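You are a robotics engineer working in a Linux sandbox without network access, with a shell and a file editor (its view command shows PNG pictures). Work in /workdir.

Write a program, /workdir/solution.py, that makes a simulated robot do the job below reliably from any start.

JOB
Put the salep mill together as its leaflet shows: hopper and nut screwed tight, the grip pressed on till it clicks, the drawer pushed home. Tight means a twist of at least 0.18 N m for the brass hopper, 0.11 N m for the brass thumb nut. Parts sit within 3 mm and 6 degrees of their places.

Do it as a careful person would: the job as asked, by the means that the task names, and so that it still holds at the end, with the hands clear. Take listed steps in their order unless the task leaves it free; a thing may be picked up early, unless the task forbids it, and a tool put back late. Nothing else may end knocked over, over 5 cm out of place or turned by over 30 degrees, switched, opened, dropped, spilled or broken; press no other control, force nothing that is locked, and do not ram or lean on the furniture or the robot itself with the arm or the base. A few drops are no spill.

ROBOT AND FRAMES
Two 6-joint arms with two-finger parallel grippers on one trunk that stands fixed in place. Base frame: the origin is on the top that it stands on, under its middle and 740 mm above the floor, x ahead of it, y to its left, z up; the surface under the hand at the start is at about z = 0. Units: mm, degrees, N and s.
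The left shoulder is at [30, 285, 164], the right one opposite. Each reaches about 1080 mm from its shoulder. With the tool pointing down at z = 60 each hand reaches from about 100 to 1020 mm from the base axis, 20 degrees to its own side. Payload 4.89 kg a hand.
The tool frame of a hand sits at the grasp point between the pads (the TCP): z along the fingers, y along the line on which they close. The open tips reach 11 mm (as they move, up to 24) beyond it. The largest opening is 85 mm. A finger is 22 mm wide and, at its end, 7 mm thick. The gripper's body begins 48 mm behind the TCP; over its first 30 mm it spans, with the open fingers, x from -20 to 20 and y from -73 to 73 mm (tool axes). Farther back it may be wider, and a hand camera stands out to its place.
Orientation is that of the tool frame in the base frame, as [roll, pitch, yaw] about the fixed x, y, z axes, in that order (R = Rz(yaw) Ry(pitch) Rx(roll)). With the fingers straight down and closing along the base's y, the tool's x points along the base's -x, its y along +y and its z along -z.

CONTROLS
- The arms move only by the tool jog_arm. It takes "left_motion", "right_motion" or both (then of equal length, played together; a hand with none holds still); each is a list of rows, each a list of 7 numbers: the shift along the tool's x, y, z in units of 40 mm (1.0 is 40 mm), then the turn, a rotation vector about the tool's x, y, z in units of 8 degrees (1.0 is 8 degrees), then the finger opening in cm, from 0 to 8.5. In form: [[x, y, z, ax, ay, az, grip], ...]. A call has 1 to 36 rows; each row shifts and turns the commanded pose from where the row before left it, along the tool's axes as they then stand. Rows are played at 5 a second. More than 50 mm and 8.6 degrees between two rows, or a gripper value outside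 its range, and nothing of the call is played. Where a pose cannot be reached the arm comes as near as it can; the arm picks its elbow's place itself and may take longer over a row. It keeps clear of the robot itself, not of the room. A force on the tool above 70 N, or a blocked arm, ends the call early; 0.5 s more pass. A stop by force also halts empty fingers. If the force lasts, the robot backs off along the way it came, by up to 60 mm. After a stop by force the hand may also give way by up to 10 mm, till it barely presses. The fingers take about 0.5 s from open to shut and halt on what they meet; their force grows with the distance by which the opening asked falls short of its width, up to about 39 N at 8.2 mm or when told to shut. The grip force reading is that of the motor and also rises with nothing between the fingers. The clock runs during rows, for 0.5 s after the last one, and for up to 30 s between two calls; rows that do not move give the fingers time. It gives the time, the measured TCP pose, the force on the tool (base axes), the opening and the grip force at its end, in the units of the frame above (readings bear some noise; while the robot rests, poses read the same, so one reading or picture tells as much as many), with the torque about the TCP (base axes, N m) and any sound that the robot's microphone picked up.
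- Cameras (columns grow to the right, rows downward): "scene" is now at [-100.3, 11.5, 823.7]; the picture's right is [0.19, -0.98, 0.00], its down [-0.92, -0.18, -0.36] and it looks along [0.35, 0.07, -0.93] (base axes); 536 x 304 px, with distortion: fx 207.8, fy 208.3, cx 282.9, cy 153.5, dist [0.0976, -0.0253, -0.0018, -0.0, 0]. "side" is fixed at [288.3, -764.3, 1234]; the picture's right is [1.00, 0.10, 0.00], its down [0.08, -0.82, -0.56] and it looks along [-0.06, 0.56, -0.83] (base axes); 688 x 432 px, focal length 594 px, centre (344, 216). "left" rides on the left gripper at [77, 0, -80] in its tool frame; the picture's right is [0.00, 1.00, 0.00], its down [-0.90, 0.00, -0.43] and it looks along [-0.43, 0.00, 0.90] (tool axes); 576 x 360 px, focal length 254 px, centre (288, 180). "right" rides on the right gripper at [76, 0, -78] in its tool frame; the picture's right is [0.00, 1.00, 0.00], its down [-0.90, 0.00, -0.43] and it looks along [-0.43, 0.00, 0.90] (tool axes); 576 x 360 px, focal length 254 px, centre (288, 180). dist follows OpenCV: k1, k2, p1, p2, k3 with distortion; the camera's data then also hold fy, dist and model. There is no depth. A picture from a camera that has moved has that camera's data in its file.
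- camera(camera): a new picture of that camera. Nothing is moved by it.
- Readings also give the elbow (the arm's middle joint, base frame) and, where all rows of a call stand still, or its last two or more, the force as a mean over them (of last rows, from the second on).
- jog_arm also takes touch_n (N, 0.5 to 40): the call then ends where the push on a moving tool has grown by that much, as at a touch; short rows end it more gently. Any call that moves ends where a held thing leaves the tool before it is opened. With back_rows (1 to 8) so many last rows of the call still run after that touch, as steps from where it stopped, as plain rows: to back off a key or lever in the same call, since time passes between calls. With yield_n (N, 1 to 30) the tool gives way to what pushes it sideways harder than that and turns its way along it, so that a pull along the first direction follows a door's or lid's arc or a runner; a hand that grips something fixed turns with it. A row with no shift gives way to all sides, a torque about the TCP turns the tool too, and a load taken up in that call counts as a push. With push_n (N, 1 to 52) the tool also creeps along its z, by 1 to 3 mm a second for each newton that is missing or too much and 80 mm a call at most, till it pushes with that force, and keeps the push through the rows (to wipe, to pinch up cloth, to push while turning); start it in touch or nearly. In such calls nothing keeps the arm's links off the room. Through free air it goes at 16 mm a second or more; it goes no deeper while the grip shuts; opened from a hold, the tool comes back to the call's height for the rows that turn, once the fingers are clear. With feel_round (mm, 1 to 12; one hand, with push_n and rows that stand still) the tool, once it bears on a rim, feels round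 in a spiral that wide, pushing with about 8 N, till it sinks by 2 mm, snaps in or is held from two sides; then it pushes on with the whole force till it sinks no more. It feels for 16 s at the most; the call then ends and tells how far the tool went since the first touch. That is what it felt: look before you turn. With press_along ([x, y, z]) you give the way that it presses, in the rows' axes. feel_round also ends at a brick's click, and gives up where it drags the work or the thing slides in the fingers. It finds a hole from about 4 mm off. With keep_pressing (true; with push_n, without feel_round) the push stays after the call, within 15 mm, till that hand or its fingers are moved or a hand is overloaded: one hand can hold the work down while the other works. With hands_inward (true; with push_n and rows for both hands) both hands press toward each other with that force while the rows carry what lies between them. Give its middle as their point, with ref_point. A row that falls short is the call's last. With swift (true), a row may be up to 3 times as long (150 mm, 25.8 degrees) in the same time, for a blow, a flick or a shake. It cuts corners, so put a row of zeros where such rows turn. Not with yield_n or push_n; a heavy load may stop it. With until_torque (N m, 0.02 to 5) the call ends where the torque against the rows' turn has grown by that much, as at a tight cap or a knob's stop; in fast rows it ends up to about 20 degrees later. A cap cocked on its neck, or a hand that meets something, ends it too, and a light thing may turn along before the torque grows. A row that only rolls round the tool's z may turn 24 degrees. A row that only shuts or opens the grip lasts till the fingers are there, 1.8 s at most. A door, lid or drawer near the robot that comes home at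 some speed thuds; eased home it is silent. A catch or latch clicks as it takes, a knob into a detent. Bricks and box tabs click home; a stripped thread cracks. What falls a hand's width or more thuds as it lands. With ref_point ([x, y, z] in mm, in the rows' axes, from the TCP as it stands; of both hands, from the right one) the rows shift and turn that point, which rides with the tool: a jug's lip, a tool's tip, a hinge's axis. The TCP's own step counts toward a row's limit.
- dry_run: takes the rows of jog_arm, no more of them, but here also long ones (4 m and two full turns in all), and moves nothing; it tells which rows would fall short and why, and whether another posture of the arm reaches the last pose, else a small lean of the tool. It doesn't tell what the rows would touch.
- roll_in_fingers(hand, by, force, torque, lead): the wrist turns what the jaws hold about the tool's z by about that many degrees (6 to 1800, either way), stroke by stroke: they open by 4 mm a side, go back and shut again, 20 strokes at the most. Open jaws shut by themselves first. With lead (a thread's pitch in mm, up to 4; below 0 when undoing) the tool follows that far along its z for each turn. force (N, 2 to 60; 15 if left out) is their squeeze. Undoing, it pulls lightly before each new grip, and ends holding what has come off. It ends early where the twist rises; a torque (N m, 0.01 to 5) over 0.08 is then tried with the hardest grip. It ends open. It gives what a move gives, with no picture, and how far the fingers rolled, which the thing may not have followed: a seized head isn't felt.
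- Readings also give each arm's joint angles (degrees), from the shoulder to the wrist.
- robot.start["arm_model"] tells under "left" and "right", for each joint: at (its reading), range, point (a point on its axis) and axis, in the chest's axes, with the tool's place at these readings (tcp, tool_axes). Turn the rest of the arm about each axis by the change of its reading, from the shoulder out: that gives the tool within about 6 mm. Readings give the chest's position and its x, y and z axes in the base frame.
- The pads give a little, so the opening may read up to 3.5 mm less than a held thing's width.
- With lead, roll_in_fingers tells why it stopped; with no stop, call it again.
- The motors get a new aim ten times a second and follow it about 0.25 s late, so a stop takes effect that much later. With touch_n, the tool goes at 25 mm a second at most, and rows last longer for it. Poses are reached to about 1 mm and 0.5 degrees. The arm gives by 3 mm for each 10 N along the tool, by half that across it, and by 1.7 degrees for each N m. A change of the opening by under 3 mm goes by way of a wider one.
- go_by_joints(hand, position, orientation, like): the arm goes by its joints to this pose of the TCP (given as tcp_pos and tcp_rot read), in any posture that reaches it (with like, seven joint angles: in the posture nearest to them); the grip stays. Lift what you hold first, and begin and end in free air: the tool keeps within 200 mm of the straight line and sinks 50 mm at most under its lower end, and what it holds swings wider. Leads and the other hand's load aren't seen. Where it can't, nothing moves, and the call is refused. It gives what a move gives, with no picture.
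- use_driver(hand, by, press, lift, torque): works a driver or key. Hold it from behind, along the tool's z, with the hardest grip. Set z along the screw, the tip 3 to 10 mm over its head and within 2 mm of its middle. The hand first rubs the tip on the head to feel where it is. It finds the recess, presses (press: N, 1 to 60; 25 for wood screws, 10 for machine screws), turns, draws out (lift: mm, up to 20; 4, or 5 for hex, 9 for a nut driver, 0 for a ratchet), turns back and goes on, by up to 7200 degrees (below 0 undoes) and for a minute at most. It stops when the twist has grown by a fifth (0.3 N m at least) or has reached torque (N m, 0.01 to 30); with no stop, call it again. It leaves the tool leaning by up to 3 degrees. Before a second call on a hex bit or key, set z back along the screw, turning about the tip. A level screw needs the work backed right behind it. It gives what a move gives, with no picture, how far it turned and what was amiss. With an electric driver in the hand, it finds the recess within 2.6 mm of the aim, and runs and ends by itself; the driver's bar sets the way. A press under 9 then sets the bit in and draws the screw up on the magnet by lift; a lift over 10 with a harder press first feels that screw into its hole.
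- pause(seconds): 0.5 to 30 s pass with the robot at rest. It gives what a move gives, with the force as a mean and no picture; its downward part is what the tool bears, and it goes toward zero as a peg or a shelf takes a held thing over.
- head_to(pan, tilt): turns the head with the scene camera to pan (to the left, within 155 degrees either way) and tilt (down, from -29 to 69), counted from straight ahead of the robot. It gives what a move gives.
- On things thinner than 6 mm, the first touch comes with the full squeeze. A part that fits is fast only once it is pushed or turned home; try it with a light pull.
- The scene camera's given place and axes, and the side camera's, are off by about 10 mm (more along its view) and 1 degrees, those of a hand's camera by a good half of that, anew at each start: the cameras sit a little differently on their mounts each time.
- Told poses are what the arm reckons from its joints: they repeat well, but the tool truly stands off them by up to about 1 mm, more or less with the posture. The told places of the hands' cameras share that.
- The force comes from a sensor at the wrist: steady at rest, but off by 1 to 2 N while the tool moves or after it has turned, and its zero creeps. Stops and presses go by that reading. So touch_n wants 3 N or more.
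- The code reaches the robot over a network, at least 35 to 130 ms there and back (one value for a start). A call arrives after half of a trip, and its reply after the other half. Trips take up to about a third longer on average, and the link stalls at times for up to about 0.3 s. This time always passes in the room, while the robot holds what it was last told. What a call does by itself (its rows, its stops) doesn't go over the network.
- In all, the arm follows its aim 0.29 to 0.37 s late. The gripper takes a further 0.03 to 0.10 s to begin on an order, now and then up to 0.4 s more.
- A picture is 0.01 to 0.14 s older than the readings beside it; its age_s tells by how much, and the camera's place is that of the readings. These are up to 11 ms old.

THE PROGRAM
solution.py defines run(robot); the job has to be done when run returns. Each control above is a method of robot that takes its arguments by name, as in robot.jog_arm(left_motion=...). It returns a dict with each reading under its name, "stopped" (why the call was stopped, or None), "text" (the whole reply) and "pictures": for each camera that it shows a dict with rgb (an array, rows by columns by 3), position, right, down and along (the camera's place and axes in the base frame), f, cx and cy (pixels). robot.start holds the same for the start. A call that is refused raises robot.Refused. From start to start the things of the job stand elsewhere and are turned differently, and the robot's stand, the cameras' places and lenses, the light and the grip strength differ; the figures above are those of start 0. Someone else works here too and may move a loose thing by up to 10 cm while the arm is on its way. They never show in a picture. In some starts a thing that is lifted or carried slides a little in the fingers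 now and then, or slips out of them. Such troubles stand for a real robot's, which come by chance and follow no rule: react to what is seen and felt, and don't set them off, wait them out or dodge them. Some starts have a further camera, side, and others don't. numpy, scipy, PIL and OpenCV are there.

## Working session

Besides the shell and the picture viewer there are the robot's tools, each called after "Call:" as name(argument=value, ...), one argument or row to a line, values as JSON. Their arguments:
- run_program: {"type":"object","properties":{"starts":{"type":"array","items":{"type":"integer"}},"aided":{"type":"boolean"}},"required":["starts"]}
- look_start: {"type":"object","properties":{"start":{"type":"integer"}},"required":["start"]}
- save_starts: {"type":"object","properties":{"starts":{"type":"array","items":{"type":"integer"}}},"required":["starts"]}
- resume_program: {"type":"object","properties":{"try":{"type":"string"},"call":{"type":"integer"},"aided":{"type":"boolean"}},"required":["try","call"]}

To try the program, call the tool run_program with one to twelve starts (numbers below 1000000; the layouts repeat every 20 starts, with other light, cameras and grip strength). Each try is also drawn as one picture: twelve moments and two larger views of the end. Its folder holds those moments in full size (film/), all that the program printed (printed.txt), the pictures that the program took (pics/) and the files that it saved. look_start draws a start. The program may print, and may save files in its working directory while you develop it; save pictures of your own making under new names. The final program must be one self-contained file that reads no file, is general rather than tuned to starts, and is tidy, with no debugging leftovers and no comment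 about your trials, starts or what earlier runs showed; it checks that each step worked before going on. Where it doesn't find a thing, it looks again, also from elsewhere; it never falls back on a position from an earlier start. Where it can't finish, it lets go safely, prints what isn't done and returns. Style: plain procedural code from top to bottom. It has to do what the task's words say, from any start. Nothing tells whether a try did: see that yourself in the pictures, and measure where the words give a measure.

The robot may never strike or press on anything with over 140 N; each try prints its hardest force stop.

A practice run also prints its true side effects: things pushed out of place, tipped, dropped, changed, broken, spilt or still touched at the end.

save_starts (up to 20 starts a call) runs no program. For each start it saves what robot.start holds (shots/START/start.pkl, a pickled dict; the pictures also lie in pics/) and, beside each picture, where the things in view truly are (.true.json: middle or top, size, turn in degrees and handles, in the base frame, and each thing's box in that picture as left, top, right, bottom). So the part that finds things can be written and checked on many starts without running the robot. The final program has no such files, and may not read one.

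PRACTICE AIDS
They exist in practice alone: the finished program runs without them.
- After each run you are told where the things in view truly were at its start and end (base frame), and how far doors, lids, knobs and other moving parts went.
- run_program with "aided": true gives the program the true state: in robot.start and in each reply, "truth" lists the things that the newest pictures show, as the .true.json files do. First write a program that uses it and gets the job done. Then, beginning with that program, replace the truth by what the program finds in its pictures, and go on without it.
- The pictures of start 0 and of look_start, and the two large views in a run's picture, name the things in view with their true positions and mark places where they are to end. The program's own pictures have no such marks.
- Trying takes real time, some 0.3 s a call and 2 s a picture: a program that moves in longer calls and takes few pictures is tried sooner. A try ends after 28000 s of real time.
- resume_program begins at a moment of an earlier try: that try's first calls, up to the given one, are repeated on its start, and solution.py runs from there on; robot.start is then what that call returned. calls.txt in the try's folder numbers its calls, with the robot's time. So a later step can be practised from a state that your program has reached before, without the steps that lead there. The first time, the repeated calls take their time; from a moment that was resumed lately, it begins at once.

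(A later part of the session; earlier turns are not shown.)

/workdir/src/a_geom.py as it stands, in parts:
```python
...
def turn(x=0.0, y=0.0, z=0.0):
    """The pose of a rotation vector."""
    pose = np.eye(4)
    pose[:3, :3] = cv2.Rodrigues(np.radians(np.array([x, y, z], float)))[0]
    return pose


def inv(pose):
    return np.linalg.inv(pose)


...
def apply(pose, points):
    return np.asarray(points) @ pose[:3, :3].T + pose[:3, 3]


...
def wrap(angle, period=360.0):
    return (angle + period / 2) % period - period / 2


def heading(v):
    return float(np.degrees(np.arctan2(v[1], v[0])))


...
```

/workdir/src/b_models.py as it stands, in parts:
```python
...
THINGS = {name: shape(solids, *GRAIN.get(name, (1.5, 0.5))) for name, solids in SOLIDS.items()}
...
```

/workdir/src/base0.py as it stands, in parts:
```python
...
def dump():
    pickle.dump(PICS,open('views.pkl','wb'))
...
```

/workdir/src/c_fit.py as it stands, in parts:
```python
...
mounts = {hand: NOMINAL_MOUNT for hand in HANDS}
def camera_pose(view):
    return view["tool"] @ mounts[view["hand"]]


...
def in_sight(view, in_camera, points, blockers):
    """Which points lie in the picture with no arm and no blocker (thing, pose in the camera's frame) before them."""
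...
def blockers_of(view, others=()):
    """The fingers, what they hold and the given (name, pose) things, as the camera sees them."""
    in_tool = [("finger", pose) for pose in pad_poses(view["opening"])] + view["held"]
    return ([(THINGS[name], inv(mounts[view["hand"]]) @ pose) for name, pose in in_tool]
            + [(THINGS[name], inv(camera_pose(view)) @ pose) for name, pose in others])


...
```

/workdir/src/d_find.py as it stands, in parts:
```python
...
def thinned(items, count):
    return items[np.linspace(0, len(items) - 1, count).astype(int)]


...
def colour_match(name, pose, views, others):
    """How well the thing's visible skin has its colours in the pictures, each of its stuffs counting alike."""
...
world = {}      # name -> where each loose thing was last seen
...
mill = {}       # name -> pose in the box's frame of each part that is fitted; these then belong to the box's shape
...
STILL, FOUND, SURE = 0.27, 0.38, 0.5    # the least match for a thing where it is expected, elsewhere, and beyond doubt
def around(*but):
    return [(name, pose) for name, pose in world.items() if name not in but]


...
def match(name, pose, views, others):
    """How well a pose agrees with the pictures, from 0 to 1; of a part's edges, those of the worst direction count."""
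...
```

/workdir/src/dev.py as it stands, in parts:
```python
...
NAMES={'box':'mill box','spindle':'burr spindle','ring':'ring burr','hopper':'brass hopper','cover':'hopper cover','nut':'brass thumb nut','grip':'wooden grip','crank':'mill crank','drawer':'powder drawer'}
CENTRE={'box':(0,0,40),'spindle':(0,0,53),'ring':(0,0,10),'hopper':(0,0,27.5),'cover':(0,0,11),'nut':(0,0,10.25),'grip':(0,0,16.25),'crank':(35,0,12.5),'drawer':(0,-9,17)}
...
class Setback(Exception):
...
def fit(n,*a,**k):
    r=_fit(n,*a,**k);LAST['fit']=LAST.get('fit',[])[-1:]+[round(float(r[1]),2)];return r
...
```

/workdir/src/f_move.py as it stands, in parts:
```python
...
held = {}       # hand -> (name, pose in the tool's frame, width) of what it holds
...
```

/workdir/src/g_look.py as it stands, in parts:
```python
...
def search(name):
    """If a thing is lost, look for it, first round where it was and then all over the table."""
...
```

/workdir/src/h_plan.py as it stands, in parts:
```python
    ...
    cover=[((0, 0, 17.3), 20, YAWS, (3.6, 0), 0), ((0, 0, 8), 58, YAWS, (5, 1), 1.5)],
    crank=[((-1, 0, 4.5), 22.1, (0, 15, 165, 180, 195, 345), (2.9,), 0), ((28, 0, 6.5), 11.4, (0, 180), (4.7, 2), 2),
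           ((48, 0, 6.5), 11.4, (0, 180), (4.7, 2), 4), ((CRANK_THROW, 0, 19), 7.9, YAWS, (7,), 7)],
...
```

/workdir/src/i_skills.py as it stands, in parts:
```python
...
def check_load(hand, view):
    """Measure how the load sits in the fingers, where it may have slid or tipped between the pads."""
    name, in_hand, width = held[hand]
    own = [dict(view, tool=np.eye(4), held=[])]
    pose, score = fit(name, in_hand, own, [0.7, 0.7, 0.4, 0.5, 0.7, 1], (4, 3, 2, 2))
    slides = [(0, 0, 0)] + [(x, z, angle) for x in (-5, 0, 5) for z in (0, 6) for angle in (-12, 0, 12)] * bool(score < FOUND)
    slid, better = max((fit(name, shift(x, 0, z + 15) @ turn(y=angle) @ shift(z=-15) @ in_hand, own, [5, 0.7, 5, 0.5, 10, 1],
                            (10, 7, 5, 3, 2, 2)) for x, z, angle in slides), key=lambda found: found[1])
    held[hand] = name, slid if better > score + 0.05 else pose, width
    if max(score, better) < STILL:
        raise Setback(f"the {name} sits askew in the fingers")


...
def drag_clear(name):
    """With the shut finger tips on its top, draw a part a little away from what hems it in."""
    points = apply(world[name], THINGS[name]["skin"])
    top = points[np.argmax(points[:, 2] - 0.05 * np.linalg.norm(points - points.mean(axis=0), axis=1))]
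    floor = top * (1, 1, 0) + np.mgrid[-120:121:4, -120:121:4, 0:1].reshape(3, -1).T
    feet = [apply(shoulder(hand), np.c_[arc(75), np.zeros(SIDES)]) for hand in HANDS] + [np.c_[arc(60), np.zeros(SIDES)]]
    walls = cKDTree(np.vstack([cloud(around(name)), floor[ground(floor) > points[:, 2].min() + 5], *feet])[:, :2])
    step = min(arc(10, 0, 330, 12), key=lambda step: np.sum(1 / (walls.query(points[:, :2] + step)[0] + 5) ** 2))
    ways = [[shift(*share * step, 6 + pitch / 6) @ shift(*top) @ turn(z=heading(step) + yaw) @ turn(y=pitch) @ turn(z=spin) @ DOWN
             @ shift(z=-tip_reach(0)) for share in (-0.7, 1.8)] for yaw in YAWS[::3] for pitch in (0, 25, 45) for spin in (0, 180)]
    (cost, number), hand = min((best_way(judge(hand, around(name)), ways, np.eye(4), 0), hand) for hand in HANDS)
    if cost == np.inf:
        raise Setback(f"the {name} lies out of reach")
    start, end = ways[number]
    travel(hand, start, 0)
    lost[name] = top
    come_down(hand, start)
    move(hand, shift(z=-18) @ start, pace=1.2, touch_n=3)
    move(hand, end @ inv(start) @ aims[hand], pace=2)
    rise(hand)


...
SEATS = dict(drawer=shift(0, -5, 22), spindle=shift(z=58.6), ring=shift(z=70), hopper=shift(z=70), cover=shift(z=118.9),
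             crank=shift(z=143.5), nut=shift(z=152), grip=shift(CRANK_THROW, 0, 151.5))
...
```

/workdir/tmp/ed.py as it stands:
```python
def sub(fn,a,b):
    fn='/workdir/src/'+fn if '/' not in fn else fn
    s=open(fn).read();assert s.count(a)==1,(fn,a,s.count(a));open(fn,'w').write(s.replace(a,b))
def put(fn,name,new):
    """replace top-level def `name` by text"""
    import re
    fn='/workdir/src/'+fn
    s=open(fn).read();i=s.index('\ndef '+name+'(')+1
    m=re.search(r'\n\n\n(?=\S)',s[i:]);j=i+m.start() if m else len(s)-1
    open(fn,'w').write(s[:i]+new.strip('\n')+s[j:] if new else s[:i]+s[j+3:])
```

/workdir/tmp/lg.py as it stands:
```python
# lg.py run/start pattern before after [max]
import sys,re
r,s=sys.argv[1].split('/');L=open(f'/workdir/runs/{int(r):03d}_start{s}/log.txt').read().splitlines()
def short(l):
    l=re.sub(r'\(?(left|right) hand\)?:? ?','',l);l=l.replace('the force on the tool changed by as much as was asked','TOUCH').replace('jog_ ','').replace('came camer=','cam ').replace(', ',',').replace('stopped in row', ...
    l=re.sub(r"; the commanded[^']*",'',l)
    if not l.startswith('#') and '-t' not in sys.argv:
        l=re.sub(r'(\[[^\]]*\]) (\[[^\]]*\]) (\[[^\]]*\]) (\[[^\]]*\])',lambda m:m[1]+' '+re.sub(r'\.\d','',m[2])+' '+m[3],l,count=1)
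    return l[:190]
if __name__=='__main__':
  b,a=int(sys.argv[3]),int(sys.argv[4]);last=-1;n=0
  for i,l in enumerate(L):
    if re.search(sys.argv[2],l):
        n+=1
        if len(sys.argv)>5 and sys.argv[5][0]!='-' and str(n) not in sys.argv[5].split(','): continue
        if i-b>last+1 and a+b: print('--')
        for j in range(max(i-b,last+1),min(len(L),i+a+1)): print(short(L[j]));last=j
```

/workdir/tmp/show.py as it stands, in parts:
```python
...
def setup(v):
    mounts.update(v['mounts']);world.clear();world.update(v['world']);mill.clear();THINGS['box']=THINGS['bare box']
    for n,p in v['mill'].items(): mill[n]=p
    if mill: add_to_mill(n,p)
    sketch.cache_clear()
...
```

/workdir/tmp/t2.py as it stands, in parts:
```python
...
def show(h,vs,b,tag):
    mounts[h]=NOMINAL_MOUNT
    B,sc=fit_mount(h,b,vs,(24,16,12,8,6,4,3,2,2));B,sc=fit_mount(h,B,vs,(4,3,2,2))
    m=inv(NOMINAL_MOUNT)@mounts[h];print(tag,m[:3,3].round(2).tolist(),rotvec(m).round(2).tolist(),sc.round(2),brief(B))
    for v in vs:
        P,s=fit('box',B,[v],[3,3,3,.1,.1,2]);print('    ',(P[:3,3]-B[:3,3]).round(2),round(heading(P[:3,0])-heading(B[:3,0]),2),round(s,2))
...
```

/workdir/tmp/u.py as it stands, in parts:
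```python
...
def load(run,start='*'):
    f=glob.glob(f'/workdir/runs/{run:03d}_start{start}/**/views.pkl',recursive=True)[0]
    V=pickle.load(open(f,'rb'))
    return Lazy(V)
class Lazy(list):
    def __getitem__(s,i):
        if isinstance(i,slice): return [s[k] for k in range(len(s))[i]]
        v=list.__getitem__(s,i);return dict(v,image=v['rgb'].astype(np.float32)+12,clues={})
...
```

```bash
cd /workdir && cat tmp/show.py; grep -h -A400 "STEP insert crank" runs/01[4-7]_*/log.txt | head -0; for d in runs/01[4-7]_*; do echo $d; grep -E "^# (choose_grasp crank|load crank)" $d/log.txt | cut -c1-150 | head -9; done 2>/dev/null | sed 's/, /,/g' | head -120
```

```text
# usage: show.py run start name idx... ; crops round the thing with overlay
exec(open('/workdir/tmp/lib.py').read())
def setup(v):
    mounts.update(v['mounts']);world.clear();world.update(v['world']);mill.clear();THINGS['box']=THINGS['bare box']
    for n,p in v['mill'].items(): mill[n]=p
    if mill: add_to_mill(n,p)
    sketch.cache_clear()
def crop(v,name,P,size=300,over=True,full=False,rad=None,extra=()):
    th=THINGS[name];C=inv(camera_pose(v))@P;c=project(v,C,th['middle']);r=1.35*(rad or th['radius'])*v['f']/apply(C,th['middle'])[2]
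    k=size/(2*r);M=np.array([[k,0,size/2-k*c[0]],[0,k,size/2-k*c[1]]]);sz=(size,size)
    if full: k=size/576;M=np.array([[k,0,0],[0,k,0.]]);sz=(size,int(size*360/576))
    im=cv2.warpAffine(v['rgb'],M,sz,flags=cv2.INTER_CUBIC)
    if over:
      for n,Q in [(name,P)]+list(extra):
        th=THINGS[n];C=inv(camera_pose(v))@Q
        s=outline(th,inv(C)[:3,3]);vis=in_sight(v,C,th['point'][s],blockers_of(dict(v,held=[h for h in v['held'] if h[0]!=n]),around(n,'box' if n in mill else n)))
        for (a,b),ok in zip(project(v,C,th['point'][s])@M[:,:2].T+M[:,2],vis):
            if 0<=a<sz[0]-1 and 0<=b<sz[1]-1: im[int(b+.5),int(a+.5)]=(0,255,0) if ok else (255,0,0)
    return im
if __name__=='__main__' and sys.argv[0].endswith('show.py'):
    V=load(int(sys.argv[1]),sys.argv[2]);n=sys.argv[3];ims=[];L=[]
    if len(sys.argv)==4:
        for i,v in enumerate(V): print(i,v['call'],v['hand'][0],'/'.join(v['by'][-2:]),end='; ')
        sys.exit()
    for i in map(int,sys.argv[4:]):
        v=V[i];setup(v)
        if n=='full': ims.append(crop(v,'box',world['box'],576,full=True,extra=around('box','leaflet',*BOARDS)+[(a,v['tool']@b) for a,b in v['held']]));L.append(i);continue
        W=V[min(i+1,len(V)-1)]['world']
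        P=v['tool']@v['held'][0][1] if v['held'] and v['held'][0][0]==n else W.get(n,world.get(n)) if n in W or n in world else world['box']@mill.get(n,SEATS[n])
        ims+=[crop(v,n,P,280,False),crop(v,n,P,280)];L+=[i,'']
    montage(ims,2 if n=='full' else 4,labels=L)
runs/014_start17
runs/015_start0
runs/015_start3
runs/015_start6
runs/015_start9
runs/016_start0
# choose_grasp crank right [-1.0,0.0,26.0] y165.0 t180.0 [ 61. 257. 104.   0.   0. -47.] 
# load crank [0.49,0.5] [-0.1,0.9,-0.1] [-0.0,0.1,0.4]  ERR [1.9,-3.7,0.9] true y35.0 t1
# load crank [0.31,0.32] [-2.1,0.4,-0.8] [-0.0,2.0,0.3]  ERR [0.9,-6.7,1.4] true y17.0 t2
# load crank [0.43,0.47] [-0.0,0.1,-0.0] [-0.0,0.0,0.1]  ERR [-0.1,-6.6,1.0] true y17.0 t1
runs/016_start12
# choose_grasp crank right [-5.5,0.0,25.5] y-0.0 t168.0 [ 22. 108. 120.   2.  -3.  45.] 
# load crank [0.73,0.74] [-0.1,-0.2,-0.0] [0.2,-0.0,0.4]  ERR [0.6,0.6,0.7] true y-113.0 t8
# choose_grasp crank None 
# choose_grasp crank None 
# choose_grasp crank None 
# choose_grasp crank None 
# choose_grasp crank None 
# choose_grasp crank None 
# choose_grasp crank None 
runs/016_start13
# choose_grasp crank right [-1.0,0.0,26.0] y15.0 t180.0 [ 32. 227. 114.  -0.  -0. -25.] 
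# load crank [0.38,0.39] [-0.0,0.2,-0.1] [0.0,-0.1,-0.1]  ERR [0.4,-4.6,2.4] true y165.0 t4
# choose_grasp crank right [-1.0,0.0,26.0] y-0.0 t180.0 [ 39. 238. 103.  -4.  -9. -50.] 
# load crank [0.75,0.75] [0.2,0.7,0.0] [-0.2,0.1,-0.6]  ERR [1.2,-0.5,0.3] true y169.0 t8
# load crank [0.79,0.79] [0.0,-0.0,-0.0] [-0.1,0.0,0.0]  ERR [0.8,1.1,1.0] true y-141.0 t0
# load crank [0.78,0.78] [0.0,0.0,0.1] [-0.1,0.0,0.0]  ERR [0.6,1.1,0.5] true y-141.0 t0
runs/016_start3
# choose_grasp crank right [-1.0,0.0,26.0] y-0.0 t180.0 [ 38. 271. 114.  -0.  -0. -43.] 
# load crank [0.69,0.7] [0.4,0.0,-0.3] [-0.0,-0.3,-0.1]  ERR [1.4,0.2,0.4] true y174.0 t0
# load crank [0.66,0.66] [0.0,-0.0,-0.0] [0.0,-0.0,0.0]  ERR [1.3,0.1,0.5] true y176.0 t0
# load crank [0.62,0.62] [-0.0,-0.0,-0.0] [0.0,-0.0,0.0]  ERR [1.3,-0.3,0.5] true y176.0 t0
runs/016_start6
runs/016_start9
runs/017_start1
# choose_grasp crank right [-1.0,0.0,26.0] y15.0 t180.0 [  2. 326. 104.  -0.  -0.  17.] 
# load crank [0.21,0.28] [0.3,-0.8,-0.6] [-0.3,0.2,3.8]  ERR [0.6,-0.7,2.5] true y179.0 t2
# choose_grasp crank right [28.0,21.6,4.8] y-0.0 t90.0 [  4. 402. 111.  -0.   0. 107.] 
# load crank [0.42,0.41] [-7.6,0.8,-5.4] [-0.1,-15.0,-0.2]  ERR [-5.8,8.6,-2.2] true y-70.0 t90
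# choose_grasp crank right [17.2,18.7,4.8] y30.0 t90.0 [  2. 246. 116. -11.  -5. -30.] (4s)
# choose_grasp crank left [72.0,5.3,37.2] y90.0 t142.0 [-36. 588.   9.  -4. -52. 100.] 
# choose_grasp crank right [28.0,21.6,4.8] y-0.0 t90.0 [  3. 317. 112.   2.  -8. -32.] 
# load crank [0.39,0.45] [-3.7,-0.3,2.5] [-0.1,-8.3,-0.5]  ERR [2.5,0.5,-2.1] true y151.0 t104
# choose_grasp crank right [-1.0,0.0,26.0] y-0.0 t180.0 [-19. 316. 104.  -0.   0. -15.] 
runs/017_start10
# choose_grasp crank right [-1.0,0.0,26.0] y-165.0 t180.0 [ 58. 344. 104.   0.  -0.  -1.] 
# load crank [0.38,0.33] [-4.5,0.6,8.6] [-0.1,10.5,0.8]  ERR [0.8,7.1,-14.4] true y36.0 t1
# choose_grasp crank right [-1.0,0.0,26.0] y15.0 t180.0 [ 59. 233. 104.  -0.   0. -52.] 
# load crank [0.19,0.18] [1.8,0.1,-1.6] [-0.1,13.4,0.8]  ERR [2.1,-3.3,10.0] true y165.0 t2
# load crank [0.39,0.39] [0.1,0.1,0.1] [0.0,0.0,-0.2]  ERR [-0.5,-3.6,10.1] true y160.0 t15
# load crank [0.34,0.34] [0.0,0.2,0.0] [0.0,0.1,-0.2]  ERR [-1.1,-3.1,9.9] true y160.0 t15
# load crank [0.31,0.32] [-0.5,0.4,6.8] [-0.1,10.0,-0.0]  ERR [4.3,5.4,7.6] true y-113.0 t13
# load crank [0.38,0.39] [0.2,0.4,0.1] [-0.1,0.2,-0.5]  ERR [5.0,1.9,8.7] true y-130.0 t23
# load crank [0.41,0.41] [-0.2,-0.2,-0.0] [-0.0,0.0,0.2]  ERR [5.2,2.4,8.1] true y-130.0 t23
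runs/017_start2
runs/017_start4
runs/017_start5
# choose_grasp crank right [-1.0,0.0,26.0] y180.0 t180.0 [ 34. 148.  90.  -7.   3.  23.] 
# load crank [0.74,0.75] [-0.1,-0.2,-0.0] [0.0,-0.1,-0.5]  ERR [0.4,-0.3,-0.5] true y57.0 t8
# choose_grasp crank right [28.0,0.0,26.5] y-0.0 t180.0 [  8. 175. 104.   0.  -0.   4.] 
# load crank [0.68,0.68] [-0.1,-0.4,-0.3] [0.0,-0.4,0.1]  ERR [1.2,0.1,0.3] true y-168.0 t0
# load crank [0.69,0.7] [0.0,-0.1,-0.1] [-0.0,-0.1,0.0]  ERR [0.9,0.2,-0.2] true y-171.0 t0
# load crank [0.7,0.7] [0.0,0.1,-0.1] [-0.0,-0.1,-0.0]  ERR [1.1,0.2,0.5] true y-171.0 t0
runs/017_start6
# choose_grasp crank right [-5.3,-1.2,25.5] y15.0 t168.0 [ 40. 341. 123.  11.  -7.  25.] 
# choose_grasp crank right [-1.0,0.0,26.0] y-0.0 t180.0 [ 36. 284. 114.  -0.  -0.  16.] 
# load crank [0.74,0.75] [-0.1,0.2,-0.4] [0.0,-0.3,0.3]  ERR [0.2,0.8,0.3] true y-129.0 t0
# choose_grasp crank right [-1.0,0.0,26.0] y-0.0 t180.0 [ 36. 292. 114.  -0.  -0.   9.] 
# load crank [0.78,0.78] [0.0,-0.2,-0.3] [0.1,-0.2,0.5]  ERR [0.6,0.1,0.1] true y-136.0 t1
# load crank [0.77,0.77] [0.0,-0.0,-0.0] [0.1,0.0,-0.0]  ERR [0.9,-0.2,0.2] true y-159.0 t0
# load crank [0.77,0.77] [0.0,-0.0,-0.0] [0.1,0.0,0.0]  ERR [0.9,0.6,0.2] true y-159.0 t0
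runs/017_start7
# choose_grasp crank right [-1.0,0.0,26.0] y-165.0 t180.0 [ 32. 189. 115.   0.   0. -42.] 
# choose_grasp crank right [-1.0,0.0,26.0] y-165.0 t180.0 [ 32. 189. 114.  -0.   0. -48.] 
# load crank [0.39,0.31] [2.5,0.3,-1.4] [-0.1,14.7,0.8]  ERR [0.0,2.9,-6.2] true y-36.0 t2
# choose_grasp crank right [28.0,-21.6,4.8] y180.0 t90.0 [ 40. 241. 120.   1.   2. -62.] 
# load crank [0.56,0.56] [0.0,-1.0,0.0] [-0.1,0.1,-0.8]  ERR [-2.1,1.3,1.6] true y-21.0 t90
# choose_grasp crank right [33.6,-20.9,4.8] y-165.0 t90.0 [ 57. 415. 125.  14.   6. -24.] 
# load crank [0.38,0.58] [-0.3,-1.8,0.9] [0.1,-1.2,-2.1]  ERR [-1.7,0.6,0.1] true y32.0 t90
# choose_grasp crank right [33.6,-20.9,4.8] y-165.0 t90.0 [ 55. 416. 120.  15.  11. -39.] 
# load crank [0.7,0.69] [-0.0,-1.1,0.0] [-0.1,0.1,-0.3]  ERR [-0.8,0.4,0.8] true y15.0 t90
runs/017_start9
# choose_grasp crank right [-1.0,0.0,26.0] y-165.0 t180.0 [  4.  88. 114.  -1.  -2.  55.] 
# choose_grasp crank right [-1.0,0.0,26.0] y15.0 t180.0 [   2.   88.  114.   -0.    0. -123.] 
# choose_grasp crank left [-1.0,0.0,26.0] y-0.0 t180.0 [-65. 612. 114.  -0.  -0. -71.] 
# load crank [0.67,0.68] [0.1,0.4,-0.3] [0.0,-0.3,-0.6]  ERR [-0.2,-1.0,1.6] true y45.0 t0
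# load crank [0.62,0.64] [0.0,-0.0,-0.0] [0.0,-0.1,0.0]  ERR [0.2,-0.2,0.2] true y111.0 t0
# load crank [0.61,0.61] [-0.2,0.0,0.2] [0.0,0.1,-0.0]  ERR [0.2,-0.5,0.6] true y110.0 t1
```

```bash
cd /workdir && cat > tmp/ld2.py <<'E'
import sys,re,glob,numpy as np,collections
D=collections.defaultdict(list)
for f in sorted(glob.glob('/workdir/runs/01[6-9]_*/log.txt')+glob.glob('/workdir/runs/02*/log.txt')):
    g=''
    for l in open(f):
        if l.startswith('# choose_grasp') and 'None' not in l: g=re.search(r' y(\S+) t(\S+)',l);p=180-float(g[2])
        if 'view ' in l: v=l.split()[-1]
        m=re.match(r'# load (\w+) (\[.*?\]) (\[.*?\]) (\[.*?\])  ERR (\[.*?\]) true \S+ t(\d+)',l)
        if m:
            s,d,r,e=[np.array(eval(m[i])) for i in(2,3,4,5)]
            D[m[1]].append((s.max(),np.linalg.norm(e),p,f.split('/')[-2][1:].replace('_start','/')+':'+v,np.linalg.norm(d),np.linalg.norm(r)))
for n,L in D.items():
    a=np.array([x[:3] for x in L]);print(n,len(a),'score pct',np.percentile(a[:,0],[0,10,50,90]).round(2),'err',np.percentile(a[:,1],[50,90,100]).round(1))
    if n!='crank': print('   ',' '.join(f'{x[3]} s{x[0]:.2f} e{x[1]:.0f} p{x[2]:.0f} d{x[4]:.0f}/{x[5]:.0f};' for x in L if x[0]<.45 or x[1]>3.2))
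E
python tmp/ld2.py
```

```text
drawer 62 score pct [0.41 0.47 0.55 0.64] err [1.3 1.9 4.2]
    17/10:24 s0.52 e4 p25 d1/1; 17/5:31 s0.41 e4 p125 d5/4; 17/9:45 s0.43 e3 p25 d0/0; 17/9:46 s0.43 e2 p25 d0/0;
spindle 50 score pct [0.47 0.49 0.57 0.66] err [0.7 1.2 3.3]
    16/0:24 s0.65 e3 p0 d3/2;
ring 43 score pct [0.5  0.54 0.63 0.73] err [0.8 1.8 3.2]
    17/6:50 s0.53 e3 p25 d0/0;
hopper 40 score pct [0.61 0.63 0.7  0.8 ] err [0.8 1.2 1.7]
    
cover 34 score pct [0.6  0.68 0.78 0.81] err [0.7 1.2 1.6]
    
crank 59 score pct [0.18 0.32 0.62 0.77] err [ 1.8 11.8 16.1]
nut 42 score pct [0.62 0.65 0.77 0.8 ] err [0.7 1.  1.2]
    
grip 110 score pct [0.17 0.49 0.69 0.78] err [ 0.9 46.6 55.7]
    17/10:228 s0.31 e46 p0 d6/3; 17/10:229 s0.41 e47 p0 d0/0; 17/10:230 s0.49 e47 p0 d0/0; 17/10:243 s0.46 e47 p0 d0/0; 17/10:244 s0.53 e47 p0 d0/0; 17/10:245 s0.47 e47 p0 d0/0; 17/10:246 s0.49 e47 p0 d0/0; 17/10:263 s0.31 e52 p0 d9/7; 17/10:264 s0.43 e52 p0 d0/0; 17/10:265 s0.29 e56 p0 d5/2; 17/10:266 s0.21 e56 p0 d1/1; 17/10:267 s0.20 e55 p0 d0/0; 17/10:271 s0.19 e56 p0 d0/0; 17/10:272 s0.17 e56 p0 d0/0;
```

```bash
cd /workdir && export OMP_NUM_THREADS=1 OPENBLAS_NUM_THREADS=1 && python tmp/lg.py 17/10 'view 228' 30 3 | cut -c1-170; python tmp/show.py 17 10 full 226 228
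```

```text
--
902 left_=2 2261.3 [323.0,93.7,207.5] [179,0,-148] [-0.2,-0.1,-0.2] 23.5 41.0 
903 left_=2 2262.5 [321.9,93.7,207.3] [-180,0,-147] [-0.3,-0.4,-0.9] 23.5 41.5 
904 left_=16 touch=5 2266.4 [323.0,93.7,184.7] [-179,0,-148] [0.0,0.2,0.4] 23.5 41.0 
# height_over [0.6,-0.0,-1.8] y-0.2 t0.2 
905 left_=5 push_=8 2268.2 [322.7,93.4,171.9] [-179,0,-148] [-0.4,0.7,0.5] 23.5 40.9 
# height_over [0.3,-0.4,-14.6] y-0.2 t0.2 
906 left_=5 push_=15 2270.0 [322.4,93.7,148.6] [-179,0,-148] [0.4,0.3,0.2] 23.5 40.9 
# SETBACK the grip did not go home in its seat 
907 left_=4 2271.6 [322.5,93.7,222.1] [-179,0,-148] [-0.1,-0.3,0.3] 23.5 40.7 
908 left_=8 2277.3 [324.4,289.7,222.4] [-179,0,-164] [0.0,0.0,0.6] 23.5 40.3 
909 left_=10 2280.1 [324.9,290.2,115.9] [-179,0,-164] [-0.2,0.7,0.4] 23.5 40.3 
910 left_=10 touch=6 2282.8 [325.1,290.1,75.0] [-179,0,-164] [-0.5,-0.1,0.2] 23.5 40.6 
911 left_=7 touch=5 2285.0 [325.2,290.2,50.1] [-179,0,-165] [-0.7,-0.5,-0.6] 23.5 40.5 
912 left_=6 touch=4 2286.9 [325.7,290.2,45.1] [-179,0,-165] [0.5,0.4,0.9] 23.5 41.0 ['ST 6 TOUCH']
913 left_=3 2288.5 [325.7,290.2,45.0] [-179,0,-165] [0.6,0.4,0.7] 33.6 0.0 
914 left_=9 2291.1 [324.8,290.0,210.4] [-179,0,-165] [1.1,-0.1,-0.1] 33.6 0.0 
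# put_down grip [325.6,290.0,10.0] y-15.3 t0.1 (3s)
915 left_=3 2292.8 [324.2,289.9,246.0] [-179,0,-179] [0.6,0.4,0.2] 60.3 0.2 
916 cam left 2292.8       view 225
# spot grip [326.7,290.1,10.0] y-0.1 t0.0 0.55 ERR [0.7,0.1,0.2] true y-49.0 t0 
# choose_grasp grip left [0.0,0.0,35.3] y-165.0 t180.0 [  1. 165. 123.  -0.   0.  14.] (4s)
917 left_=3 2298.1 [326.5,290.1,210.5] [-179,-0,-165] [0.4,0.2,1.2] 33.6 0.1 
918 cam left 2298.1       view 226
# follow grip [0.55] d0.7 [326.1,290.0,10.0] y-0.1 t0.0 ERR [0.1,0.0,0.2] true y-49.0 t0 
919 left_=12 2301.6 [326.9,290.5,80.7] [-179,-0,-165] [0.9,0.5,-0.1] 33.6 0.0 
920 cam left 2301.6       view 227
# follow grip [0.54] d0.5 [325.5,290.0,10.0] y-0.1 t0.0 ERR [-0.5,-0.0,0.2] true y-49.0 t0 
921 left_=9 touch=6 2304.5 [326.2,290.0,45.5] [-179,0,-165] [-0.4,-0.4,-0.1] 33.6 0.0 
922 left_=3 2306.1 [326.1,290.0,45.4] [-179,0,-165] [-0.3,0.1,-0.1] 23.5 40.5 
923 left_=5 2307.9 [326.1,290.2,90.9] [-179,0,-165] [-0.1,0.2,-0.5] 22.9 32.3 
924 cam left 2307.9       view 228
# load grip [0.31,0.24] [-5.5,0.4,-0.3] [-0.1,-3.3,0.0]  ERR [1.8,0.7,-46.1] true y-40.0 t11
925 left_=7 2310.5 [325.9,289.3,221.7] [-179,0,-165] [0.4,0.0,0.1] 22.9 31.6 
926 left_=15 2314.5 [325.0,91.2,220.6] [-179,-3,-58] [0.7,-1.8,-0.8] 22.9 32.1 
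```

View /workdir/tmp/m.png

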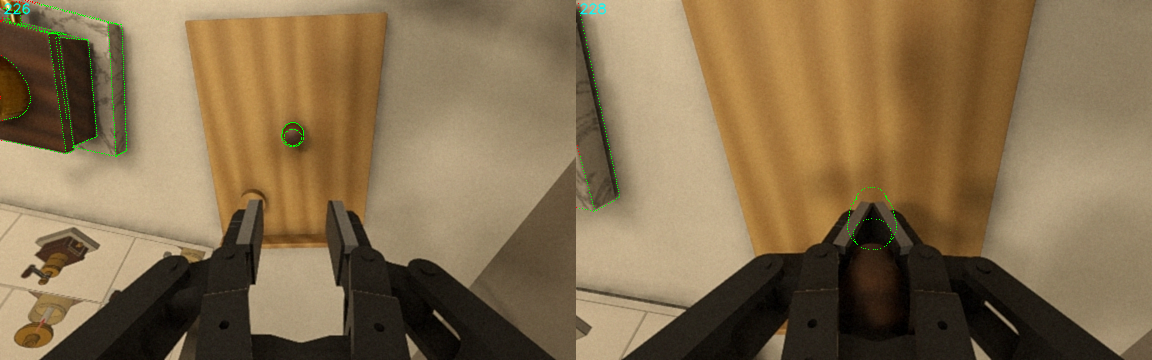

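```bash
cd /workdir && export OMP_NUM_THREADS=1 OPENBLAS_NUM_THREADS=1 && cat > tmp/ld3.py <<'E'
exec(open('/workdir/tmp/show.py').read())
import collections
D=collections.defaultdict(list)
for d in sorted(glob.glob('/workdir/runs/01[67]_*')):
    r,s=d.split('/')[-1].split('_start');V=load(int(r),s)
    for i in range(min(len(V)-1,300)):
        u=list.__getitem__(V,i)
        if not u['held'] or u['by'][-1] not in('pick','fetch','insert','slide_drawer_in'): continue
        v=V[i];mounts.update(v['mounts']);n,P=v['held'][0];own=[dict(v,tool=np.eye(4),held=[])]
        w=list.__getitem__(V,i+1)
        if w['held'] and w['held'][0][0]==n: P=w['held'][0][1]
        P,sc=fit(n,P,own,[0.7,0.7,0.4,0.5,0.7,1],(4,3,2,2))
        e=np.linalg.norm(apply(v['tool']@P,CENTRE[n])-v['truth'][NAMES[n]]['centre'])
        D[n].append((sc,colour_match(n,P,own,[]),match(n,P,own,[]),e,f'{int(r)}/{s}:{i}'))
    del V
for n,L in D.items():
    a=np.array([x[:4] for x in L]);g=a[a[:,3]<3.4]
    print(n,len(g),'fit',np.percentile(g[:,0],[0,10,50]).round(2),'col',np.percentile(g[:,1],[0,10,50]).round(2),'match',np.percentile(g[:,2],[0,3,10,50]).round(2))
    print('   BAD',' '.join(f'{x[4]} {x[0]:.2f}/{x[1]:.2f}/{x[2]:.2f} e{x[3]:.0f};' for x in L if x[3]>=3.4))
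E
python tmp/ld3.py
```

```text
drawer 59 fit [0.42 0.47 0.55] col [0.17 0.23 0.43] match [0.26 0.3  0.32 0.42]
   BAD 17/10:24 0.52/0.47/0.36 e4; 17/5:31 0.37/0.25/0.20 e5; 17/9:32 0.32/0.70/0.28 e4;
spindle 50 fit [0.42 0.48 0.56] col [0.51 0.71 0.85] match [0.25 0.38 0.42 0.51]
   BAD 
ring 43 fit [0.5  0.53 0.64] col [0.35 0.48 0.66] match [0.43 0.43 0.44 0.56]
   BAD 
hopper 40 fit [0.6  0.63 0.7 ] col [0.31 0.35 0.57] match [0.47 0.48 0.5  0.62]
   BAD 
cover 34 fit [0.6  0.67 0.77] col [0.54 0.56 0.71] match [0.55 0.61 0.62 0.71]
   BAD 
crank 37 fit [0.3  0.37 0.7 ] col [0.42 0.55 0.79] match [0.11 0.24 0.3  0.65]
   BAD 16/0:87 0.50/0.85/0.39 e4; 16/0:88 0.43/0.63/0.33 e7; 16/0:89 0.43/0.68/0.35 e7; 16/13:54 0.38/0.59/0.34 e5; 17/1:78 0.33/0.79/0.32 e7; 17/10:110 0.35/0.67/0.29 e11; 17/10:111 0.39/0.39/0.22 e11; 17/10:112 0.36/0.36/0.24 e10; 17/10:114 0.41/0.34/0.28 e10; 17/10:115 0.39/0.26/0.24 e10; 17/10:116 0.40/0.29/0.24 e10; 17/10:117 0.35/0.52/0.25 e12; 17/10:118 0.35/0.51/0.23 e12; 17/10:123 0.35/0.66/0.29 e9; 17/10:124 0.42/0.44/0.26 e9; 17/10:125 0.43/0.45/0.28 e9; 17/10:126 0.40/0.43/0.31 e8; 17/10:127 0.38/0.42/0.31 e8; 17/10:129 0.40/0.47/0.30 e12; 17/10:130 0.40/0.39/0.29 e12; 17/10:131 0.36/0.42/0.24 e12; 17/7:102 0.57/0.52/0.49 e15;
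nut 42 fit [0.6  0.65 0.77] col [0.45 0.61 0.74] match [0.51 0.56 0.6  0.7 ]
   BAD 
grip 89 fit [0.58 0.62 0.69] col [0.29 0.49 0.73] match [0.46 0.48 0.51 0.6 ]
   BAD 17/10:228 0.46/0.11/0.23 e46; 17/10:229 0.43/0.05/0.19 e47; 17/10:230 0.49/0.05/0.23 e47; 17/10:243 0.47/0.07/0.20 e47; 17/10:244 0.54/0.11/0.26 e46; 17/10:245 0.48/0.04/0.22 e47; 17/10:246 0.49/0.04/0.20 e47; 17/10:263 0.43/0.04/0.21 e52; 17/10:264 0.40/0.10/0.21 e52; 17/10:265 0.40/0.14/0.22 e56; 17/10:266 0.37/0.00/0.16 e56; 17/10:267 0.35/0.00/0.15 e55; 17/10:271 0.36/0.02/0.16 e56; 17/10:272 0.36/0.01/0.15 e56;
```

```bash
cd /workdir && awk '/view 228/{f=1} f' runs/017_start10/log.txt | grep -E "^# (SETB|load|put_down|choose|spot grip|TRULY)" | cut -c1-140 | sed 's/, /,/g' | head -40; grep -c "choose_grasp grip" runs/01[67]_*/log.txt
```

```text
# load grip [0.31,0.24] [-5.5,0.4,-0.3] [-0.1,-3.3,0.0]  ERR [1.8,0.7,-46.1] true y-40.0 t11
# load grip [0.41,0.4] [-0.0,0.2,-0.0] [-0.1,0.0,-0.0]  ERR [-1.1,-0.7,-46.6] true y67.0 t14
# load grip [0.49,0.38] [-0.1,-0.0,-0.0] [0.0,-0.0,0.0]  ERR [-1.2,-0.7,-46.9] true y67.0 t14
# SETBACK the grip did not go home in its seat 
# load grip [0.46,0.46] [0.1,-0.0,0.1] [-0.0,-0.1,-0.0]  ERR [0.3,-0.4,-46.7] true y172.0 t14
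# load grip [0.53,0.43] [-0.2,-0.0,-0.0] [-0.1,0.1,-0.0]  ERR [0.2,-0.6,-46.5] true y172.0 t14
# SETBACK the grip did not go home in its seat 
# load grip [0.47,0.41] [0.1,-0.0,0.0] [-0.0,-0.1,-0.0]  ERR [-0.2,-0.5,-46.8] true y112.0 t14
# load grip [0.49,0.39] [-0.2,0.0,-0.1] [-0.0,0.1,-0.0]  ERR [-0.6,-0.1,-46.8] true y112.0 t14
# SETBACK the grip did not go home in its seat 
# put_down grip [339.7,335.2,8.6] y0.1 t0.6 (3s)
# spot grip [336.8,333.3,10.0] y-0.3 t0.0 0.68 ERR [0.8,-0.7,0.2] true y-40.0 t0 
# choose_grasp grip right [0.0,0.0,35.3] y-135.0 t180.0 [ 60. 691. 123.  -0.  -0. -16.] (7s)
# load grip [0.68,0.69] [-0.2,-0.2,-0.0] [-0.1,0.0,0.0]  ERR [-1.0,-0.5,0.1] true y-40.0 t0
# load grip [0.31,0.3] [-7.4,-0.1,4.7] [0.0,-6.9,0.0]  ERR [1.4,-4.4,-51.5] true y-178.0 t4
# load grip [0.4,0.43] [-0.2,-0.0,-0.0] [-0.0,-0.1,-0.0]  ERR [-0.5,1.7,-51.7] true y-179.0 t11
# load grip [0.29,0.21] [-4.1,-0.1,3.3] [-0.0,-2.5,-0.0]  ERR [0.4,-1.5,-55.6] true y-178.0 t11
# SETBACK the grip did not go home in its seat 
# load grip [0.19,0.21] [-1.0,0.1,-0.3] [0.0,-0.9,-0.0]  ERR [-0.6,0.2,-55.7] true y-74.0 t14
# load grip [0.2,0.16] [-0.0,0.0,-0.0] [0.0,-0.0,-0.0]  ERR [-0.9,-1.1,-54.9] true y-73.0 t15
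# SETBACK the grip did not go home in its seat 
# load grip [0.19,0.16] [-0.1,-0.1,-0.0] [0.0,-0.1,0.0]  ERR [-0.0,-1.2,-55.6] true y32.0 t15
# load grip [0.17,0.16] [-0.1,-0.0,-0.0] [0.0,-0.0,0.0]  ERR [0.6,-1.0,-55.6] true y32.0 t15
# SETBACK the grip did not go home in its seat 
# TRULY MOVED wooden grip [326.0,-115.0,80.0] -90.0 [343.0,-123.0,24.0] -69.0 111
# put_down grip [325.0,-115.3,8.6] y-30.0 t0.0 (3s)
# spot grip [326.2,-138.1,17.9] y19.7 t78.8 0.64 ERR [-0.2,0.7,-1.0] true y-51.0 t90 
# spot grip [326.0,-138.3,21.9] y134.4 t90.6 0.59 ERR [-0.0,0.5,-0.3] true y-51.0 t90 
# choose_grasp grip right [17.1,-0.0,33.3] y-0.0 t130.0 [ 30. 485. 123.  40.  -5.   5.] (3s)
# SETBACK the right hand did not get to its place (stopped in row 7 (right hand): the force on the tool changed by as much as was asked; the
# choose_grasp grip left [21.0,0.0,26.6] y180.0 t110.0 [ -40.  484.  107.    4.  -24. -101.] (4s)
# load grip [0.62,0.73] [-0.9,0.1,-0.7] [0.0,1.7,0.3]  ERR [-1.1,0.3,-0.0] true y-51.0 t89
# load grip [0.67,0.69] [0.1,0.2,-0.0] [-0.0,0.0,-0.1]  ERR [0.1,0.4,-0.0] true y-149.0 t1
# load grip [0.64,0.64] [0.0,-0.2,0.0] [0.0,0.1,0.3]  ERR [-0.7,0.0,0.0] true y-148.0 t1
# SETBACK the grip did not go home in its seat 
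# load grip [0.77,0.77] [0.0,-0.1,0.0] [0.0,0.1,0.1]  ERR [-0.1,0.3,-0.3] true y166.0 t1
# load grip [0.76,0.76] [0.0,-0.0,0.0] [0.0,0.1,0.1]  ERR [0.3,0.5,0.2] true y166.0 t1
# SETBACK the grip did not go home in its seat 
# load grip [0.68,0.68] [-0.1,-0.0,-0.0] [0.0,-0.1,0.1]  ERR [-1.6,0.1,-0.4] true y-59.0 t0
# load grip [0.69,0.69] [-0.0,0.0,-0.0] [0.0,-0.1,0.1]  ERR [-1.8,0.2,-0.7] true y-59.0 t0
runs/016_start0/log.txt:1
runs/016_start12/log.txt:2
runs/016_start13/log.txt:43
runs/016_start3/log.txt:1
runs/016_start6/log.txt:0
runs/016_start9/log.txt:0
runs/017_start1/log.txt:1
runs/017_start10/log.txt:8
runs/017_start2/log.txt:0
runs/017_start4/log.txt:0
runs/017_start5/log.txt:6
runs/017_start6/log.txt:1
runs/017_start7/log.txt:1
runs/017_start9/log.txt:4
```

```bash
cd /workdir && export OMP_NUM_THREADS=1 OPENBLAS_NUM_THREADS=1 && cat > tmp/e1.py <<'E'
exec(open('/workdir/tmp/ed.py').read())
sub('h_plan.py','(0, 15, 165, 180, 195, 345)','(0, 180)')
sub('i_skills.py','''    held[hand] = name, slid if better > score + 0.05 else pose, width
    if max(score, better) < STILL:
        raise Setback(f"the {name} sits askew in the fingers")
''','''    pose = slid if better > score + 0.05 else pose
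    if match(name, pose, own, []) < STILL:
        raise Setback(f"the {name} sits askew in the fingers")
    held[hand] = name, pose, width
''')
E
python tmp/e1.py; cat > tmp/ck.py <<'E'
exec(open('/workdir/tmp/show.py').read())
out=[]
for d in sorted(glob.glob('/workdir/runs/01[67]_*')):
    r,s=d.split('/')[-1].split('_start');V=load(int(r),s);k=0
    for i in range(min(len(V),300)):
        u=list.__getitem__(V,i)
        if 'nut' in u['mill'] and ('swing_crank' in u['by'] or u['held'] and u['by'][-1] in('fetch','insert')) and k<9:
            k+=1;out.append(dict(u,id=f'{int(r)}/{s}:{i}'))
    del V
pickle.dump(out,open('/workdir/tmp/ck.pkl','wb'));print(len(out))
E
python tmp/ck.py; cat > tmp/ck2.py <<'E'
exec(open('/workdir/tmp/show.py').read())
import time
V=Lazy(pickle.load(open('/workdir/tmp/ck.pkl','rb')))
last=None
for i in range(len(V)):
    v=V[i];v['mill']={k:p for k,p in v['mill'].items() if k!='crank'}
    if v['id'].split(':')[0]!=last: setup(v);last=v['id'].split(':')[0]
    world.update(v['world'])
    box=fit("box", world["box"], [v], [2, 2, 0.7, 0.15, 0.15, 2], (4,3, 2, 2), around("box"))[0]
    T=v['truth'];true=wrap(T['mill crank']['yaw']-heading(box[:,0]))
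    A=np.arange(0,360,2);O=[("nut", box @ mill["nut"])]
    P=[box@SEATS['crank']@turn(z=a)@turn(y=1.5) for a in A]
    c=np.array([colour_match('crank',p,[v],O) for p in P])
    m=np.array([match('crank',p,[v],O) for p in P])
    far=np.abs(wrap(A-true))>12
    sh=in_sight(v,inv(camera_pose(v))@P[int(true%360//2)],thinned(THINGS['crank']['skin'],60),blockers_of(v,O)).mean()
    print(v['id'],v['by'][-1][:6],f'true {true:.0f} shown {sh:.2f} col {c[~far].max():.2f}/{c[far].max():.2f} match {m[~far].max():.2f}/{m[far].max():.2f} prod {(m*c)[~far].max():.2f}/{(m*c)[far].max():.2f}')
E
python tmp/ck2.py
```

```text
61
16/0:109 look_a true -110 shown 0.73 col 0.72/0.51 match 0.41/0.23 prod 0.30/0.12
16/0:110 work_a true -110 shown 0.70 col 0.66/0.56 match 0.35/0.31 prod 0.19/0.14
16/0:111 swing_ true -1 shown 0.68 col 0.52/0.52 match 0.39/0.28 prod 0.19/0.14
16/0:115 fetch true -1 shown 0.47 col 0.72/0.47 match 0.55/0.24 prod 0.39/0.11
16/0:116 insert true -1 shown 0.32 col 0.67/0.74 match 0.63/0.31 prod 0.42/0.17
16/13:71 look_a true 7 shown 0.68 col 0.61/0.56 match 0.35/0.31 prod 0.21/0.17
16/13:72 work_a true 7 shown 0.37 col 0.08/0.50 match 0.14/0.30 prod 0.01/0.15
16/13:73 swing_ true 1 shown 0.35 col 0.08/0.50 match 0.18/0.23 prod 0.01/0.11
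16/13:74 work_a true 1 shown 0.37 col 0.21/0.49 match 0.21/0.22 prod 0.03/0.10
16/13:75 swing_ true -153 shown 0.37 col 0.21/0.50 match 0.22/0.22 prod 0.05/0.11
16/13:76 work_a true -153 shown 0.75 col 0.72/0.54 match 0.38/0.31 prod 0.22/0.16
16/13:77 swing_ true 163 shown 0.73 col 0.64/0.57 match 0.32/0.30 prod 0.20/0.14
16/13:78 work_a true 163 shown 0.77 col 0.61/0.50 match 0.23/0.28 prod 0.13/0.14
16/13:79 swing_ true -0 shown 0.77 col 0.57/0.45 match 0.53/0.27 prod 0.30/0.11
16/3:69 look_a true 65 shown 0.70 col 0.63/0.51 match 0.26/0.22 prod 0.16/0.10
16/3:70 work_a true 65 shown 0.78 col 0.61/0.48 match 0.23/0.21 prod 0.14/0.10
16/3:71 swing_ true 1 shown 0.78 col 0.64/0.55 match 0.26/0.27 prod 0.13/0.15
16/3:75 fetch true 1 shown 0.47 col 0.69/0.50 match 0.25/0.14 prod 0.18/0.06
16/3:76 insert true 1 shown 0.33 col 0.60/0.46 match 0.25/0.15 prod 0.13/0.07
17/1:99 look_a true 177 shown 0.70 col 0.68/0.55 match 0.32/0.18 prod 0.19/0.09
17/1:100 work_a true 177 shown 0.75 col 0.69/0.63 match 0.28/0.19 prod 0.16/0.11
17/1:101 swing_ true -1 shown 0.77 col 0.80/0.70 match 0.33/0.27 prod 0.21/0.17
17/1:105 fetch true -1 shown 0.67 col 0.57/0.51 match 0.27/0.10 prod 0.13/0.03
17/1:106 insert true -1 shown 0.62 col 0.55/0.56 match 0.17/0.11 prod 0.07/0.04
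17/10:148 look_a true -32 shown 0.70 col 0.67/0.53 match 0.38/0.22 prod 0.24/0.11
17/10:149 work_a true -32 shown 0.77 col 0.70/0.44 match 0.58/0.27 prod 0.39/0.11
17/10:150 swing_ true 58 shown 0.77 col 0.70/0.54 match 0.52/0.36 prod 0.30/0.19
17/10:151 work_a true 58 shown 0.28 col 0.10/0.46 match 0.27/0.31 prod 0.02/0.14
17/10:152 swing_ true 0 shown 0.28 col 0.12/0.59 match 0.27/0.33 prod 0.03/0.19
17/10:153 work_a true 0 shown 0.72 col 0.73/0.42 match 0.39/0.25 prod 0.25/0.10
17/10:154 swing_ true 154 shown 0.72 col 0.68/0.59 match 0.34/0.27 prod 0.22/0.15
17/10:155 work_a true 154 shown 0.23 col 0.17/0.44 match 0.22/0.21 prod 0.03/0.09
17/10:156 swing_ true 39 shown 0.23 col 0.07/0.59 match 0.15/0.30 prod 0.01/0.17
17/5:90 look_a true 22 shown 0.70 col 0.50/0.54 match 0.36/0.19 prod 0.18/0.09
17/5:91 work_a true 22 shown 0.68 col 0.46/0.49 match 0.28/0.18 prod 0.12/0.09
17/5:92 swing_ true -1 shown 0.72 col 0.49/0.52 match 0.23/0.22 prod 0.11/0.10
17/6:92 look_a true 40 shown 0.70 col 0.57/0.61 match 0.33/0.17 prod 0.14/0.10
17/6:93 work_a true 40 shown 0.23 col 0.10/0.48 match 0.12/0.16 prod 0.01/0.07
17/6:94 swing_ true -1 shown 0.25 col 0.13/0.57 match 0.16/0.17 prod 0.02/0.09
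17/6:95 work_a true -1 shown 0.78 col 0.52/0.48 match 0.20/0.18 prod 0.10/0.07
17/6:96 swing_ true -4 shown 0.78 col 0.58/0.49 match 0.25/0.24 prod 0.14/0.11
17/6:97 work_a true -4 shown 0.48 col 0.48/0.57 match 0.26/0.19 prod 0.09/0.09
17/6:98 swing_ true 1 shown 0.50 col 0.42/0.56 match 0.22/0.21 prod 0.09/0.11
17/6:102 fetch true 1 shown 0.47 col 0.64/0.35 match 0.33/0.20 prod 0.18/0.07
17/6:103 insert true 1 shown 0.32 col 0.75/0.34 match 0.23/0.20 prod 0.11/0.06
17/7:138 look_a true -30 shown 0.73 col 0.66/0.59 match 0.26/0.24 prod 0.14/0.13
17/7:139 work_a true -30 shown 0.78 col 0.72/0.52 match 0.27/0.26 prod 0.16/0.12
17/7:140 swing_ true 61 shown 0.78 col 0.67/0.57 match 0.52/0.30 prod 0.35/0.16
17/7:141 work_a true 60 shown 0.48 col 0.36/0.52 match 0.35/0.26 prod 0.08/0.13
17/7:142 swing_ true 1 shown 0.43 col 0.19/0.60 match 0.26/0.30 prod 0.05/0.18
17/7:146 fetch true 1 shown 0.50 col 0.85/0.63 match 0.27/0.21 prod 0.20/0.12
17/7:147 insert true 1 shown 0.40 col 0.79/0.57 match 0.34/0.20 prod 0.27/0.09
17/9:115 look_a true -64 shown 0.68 col 0.54/0.54 match 0.35/0.18 prod 0.18/0.09
17/9:116 work_a true -65 shown 0.77 col 0.68/0.53 match 0.35/0.28 prod 0.20/0.14
17/9:117 swing_ true 25 shown 0.77 col 0.65/0.51 match 0.34/0.25 prod 0.20/0.12
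17/9:118 work_a true 26 shown 0.40 col 0.11/0.51 match 0.17/0.19 prod 0.01/0.10
17/9:119 swing_ true 1 shown 0.40 col 0.14/0.58 match 0.18/0.21 prod 0.03/0.12
17/9:120 work_a true 0 shown 0.80 col 0.58/0.43 match 0.51/0.28 prod 0.27/0.11
17/9:121 swing_ true -123 shown 0.80 col 0.56/0.45 match 0.34/0.24 prod 0.17/0.09
17/9:122 work_a true -122 shown 0.77 col 0.75/0.59 match 0.37/0.16 prod 0.28/0.09
17/9:123 swing_ true -2 shown 0.77 col 0.69/0.61 match 0.22/0.21 prod 0.13/0.12
```

```bash
cd /workdir && export OMP_NUM_THREADS=1 OPENBLAS_NUM_THREADS=1 && python tmp/show.py 17 9 full 115 119 121 123
```

```text
(no output)
```

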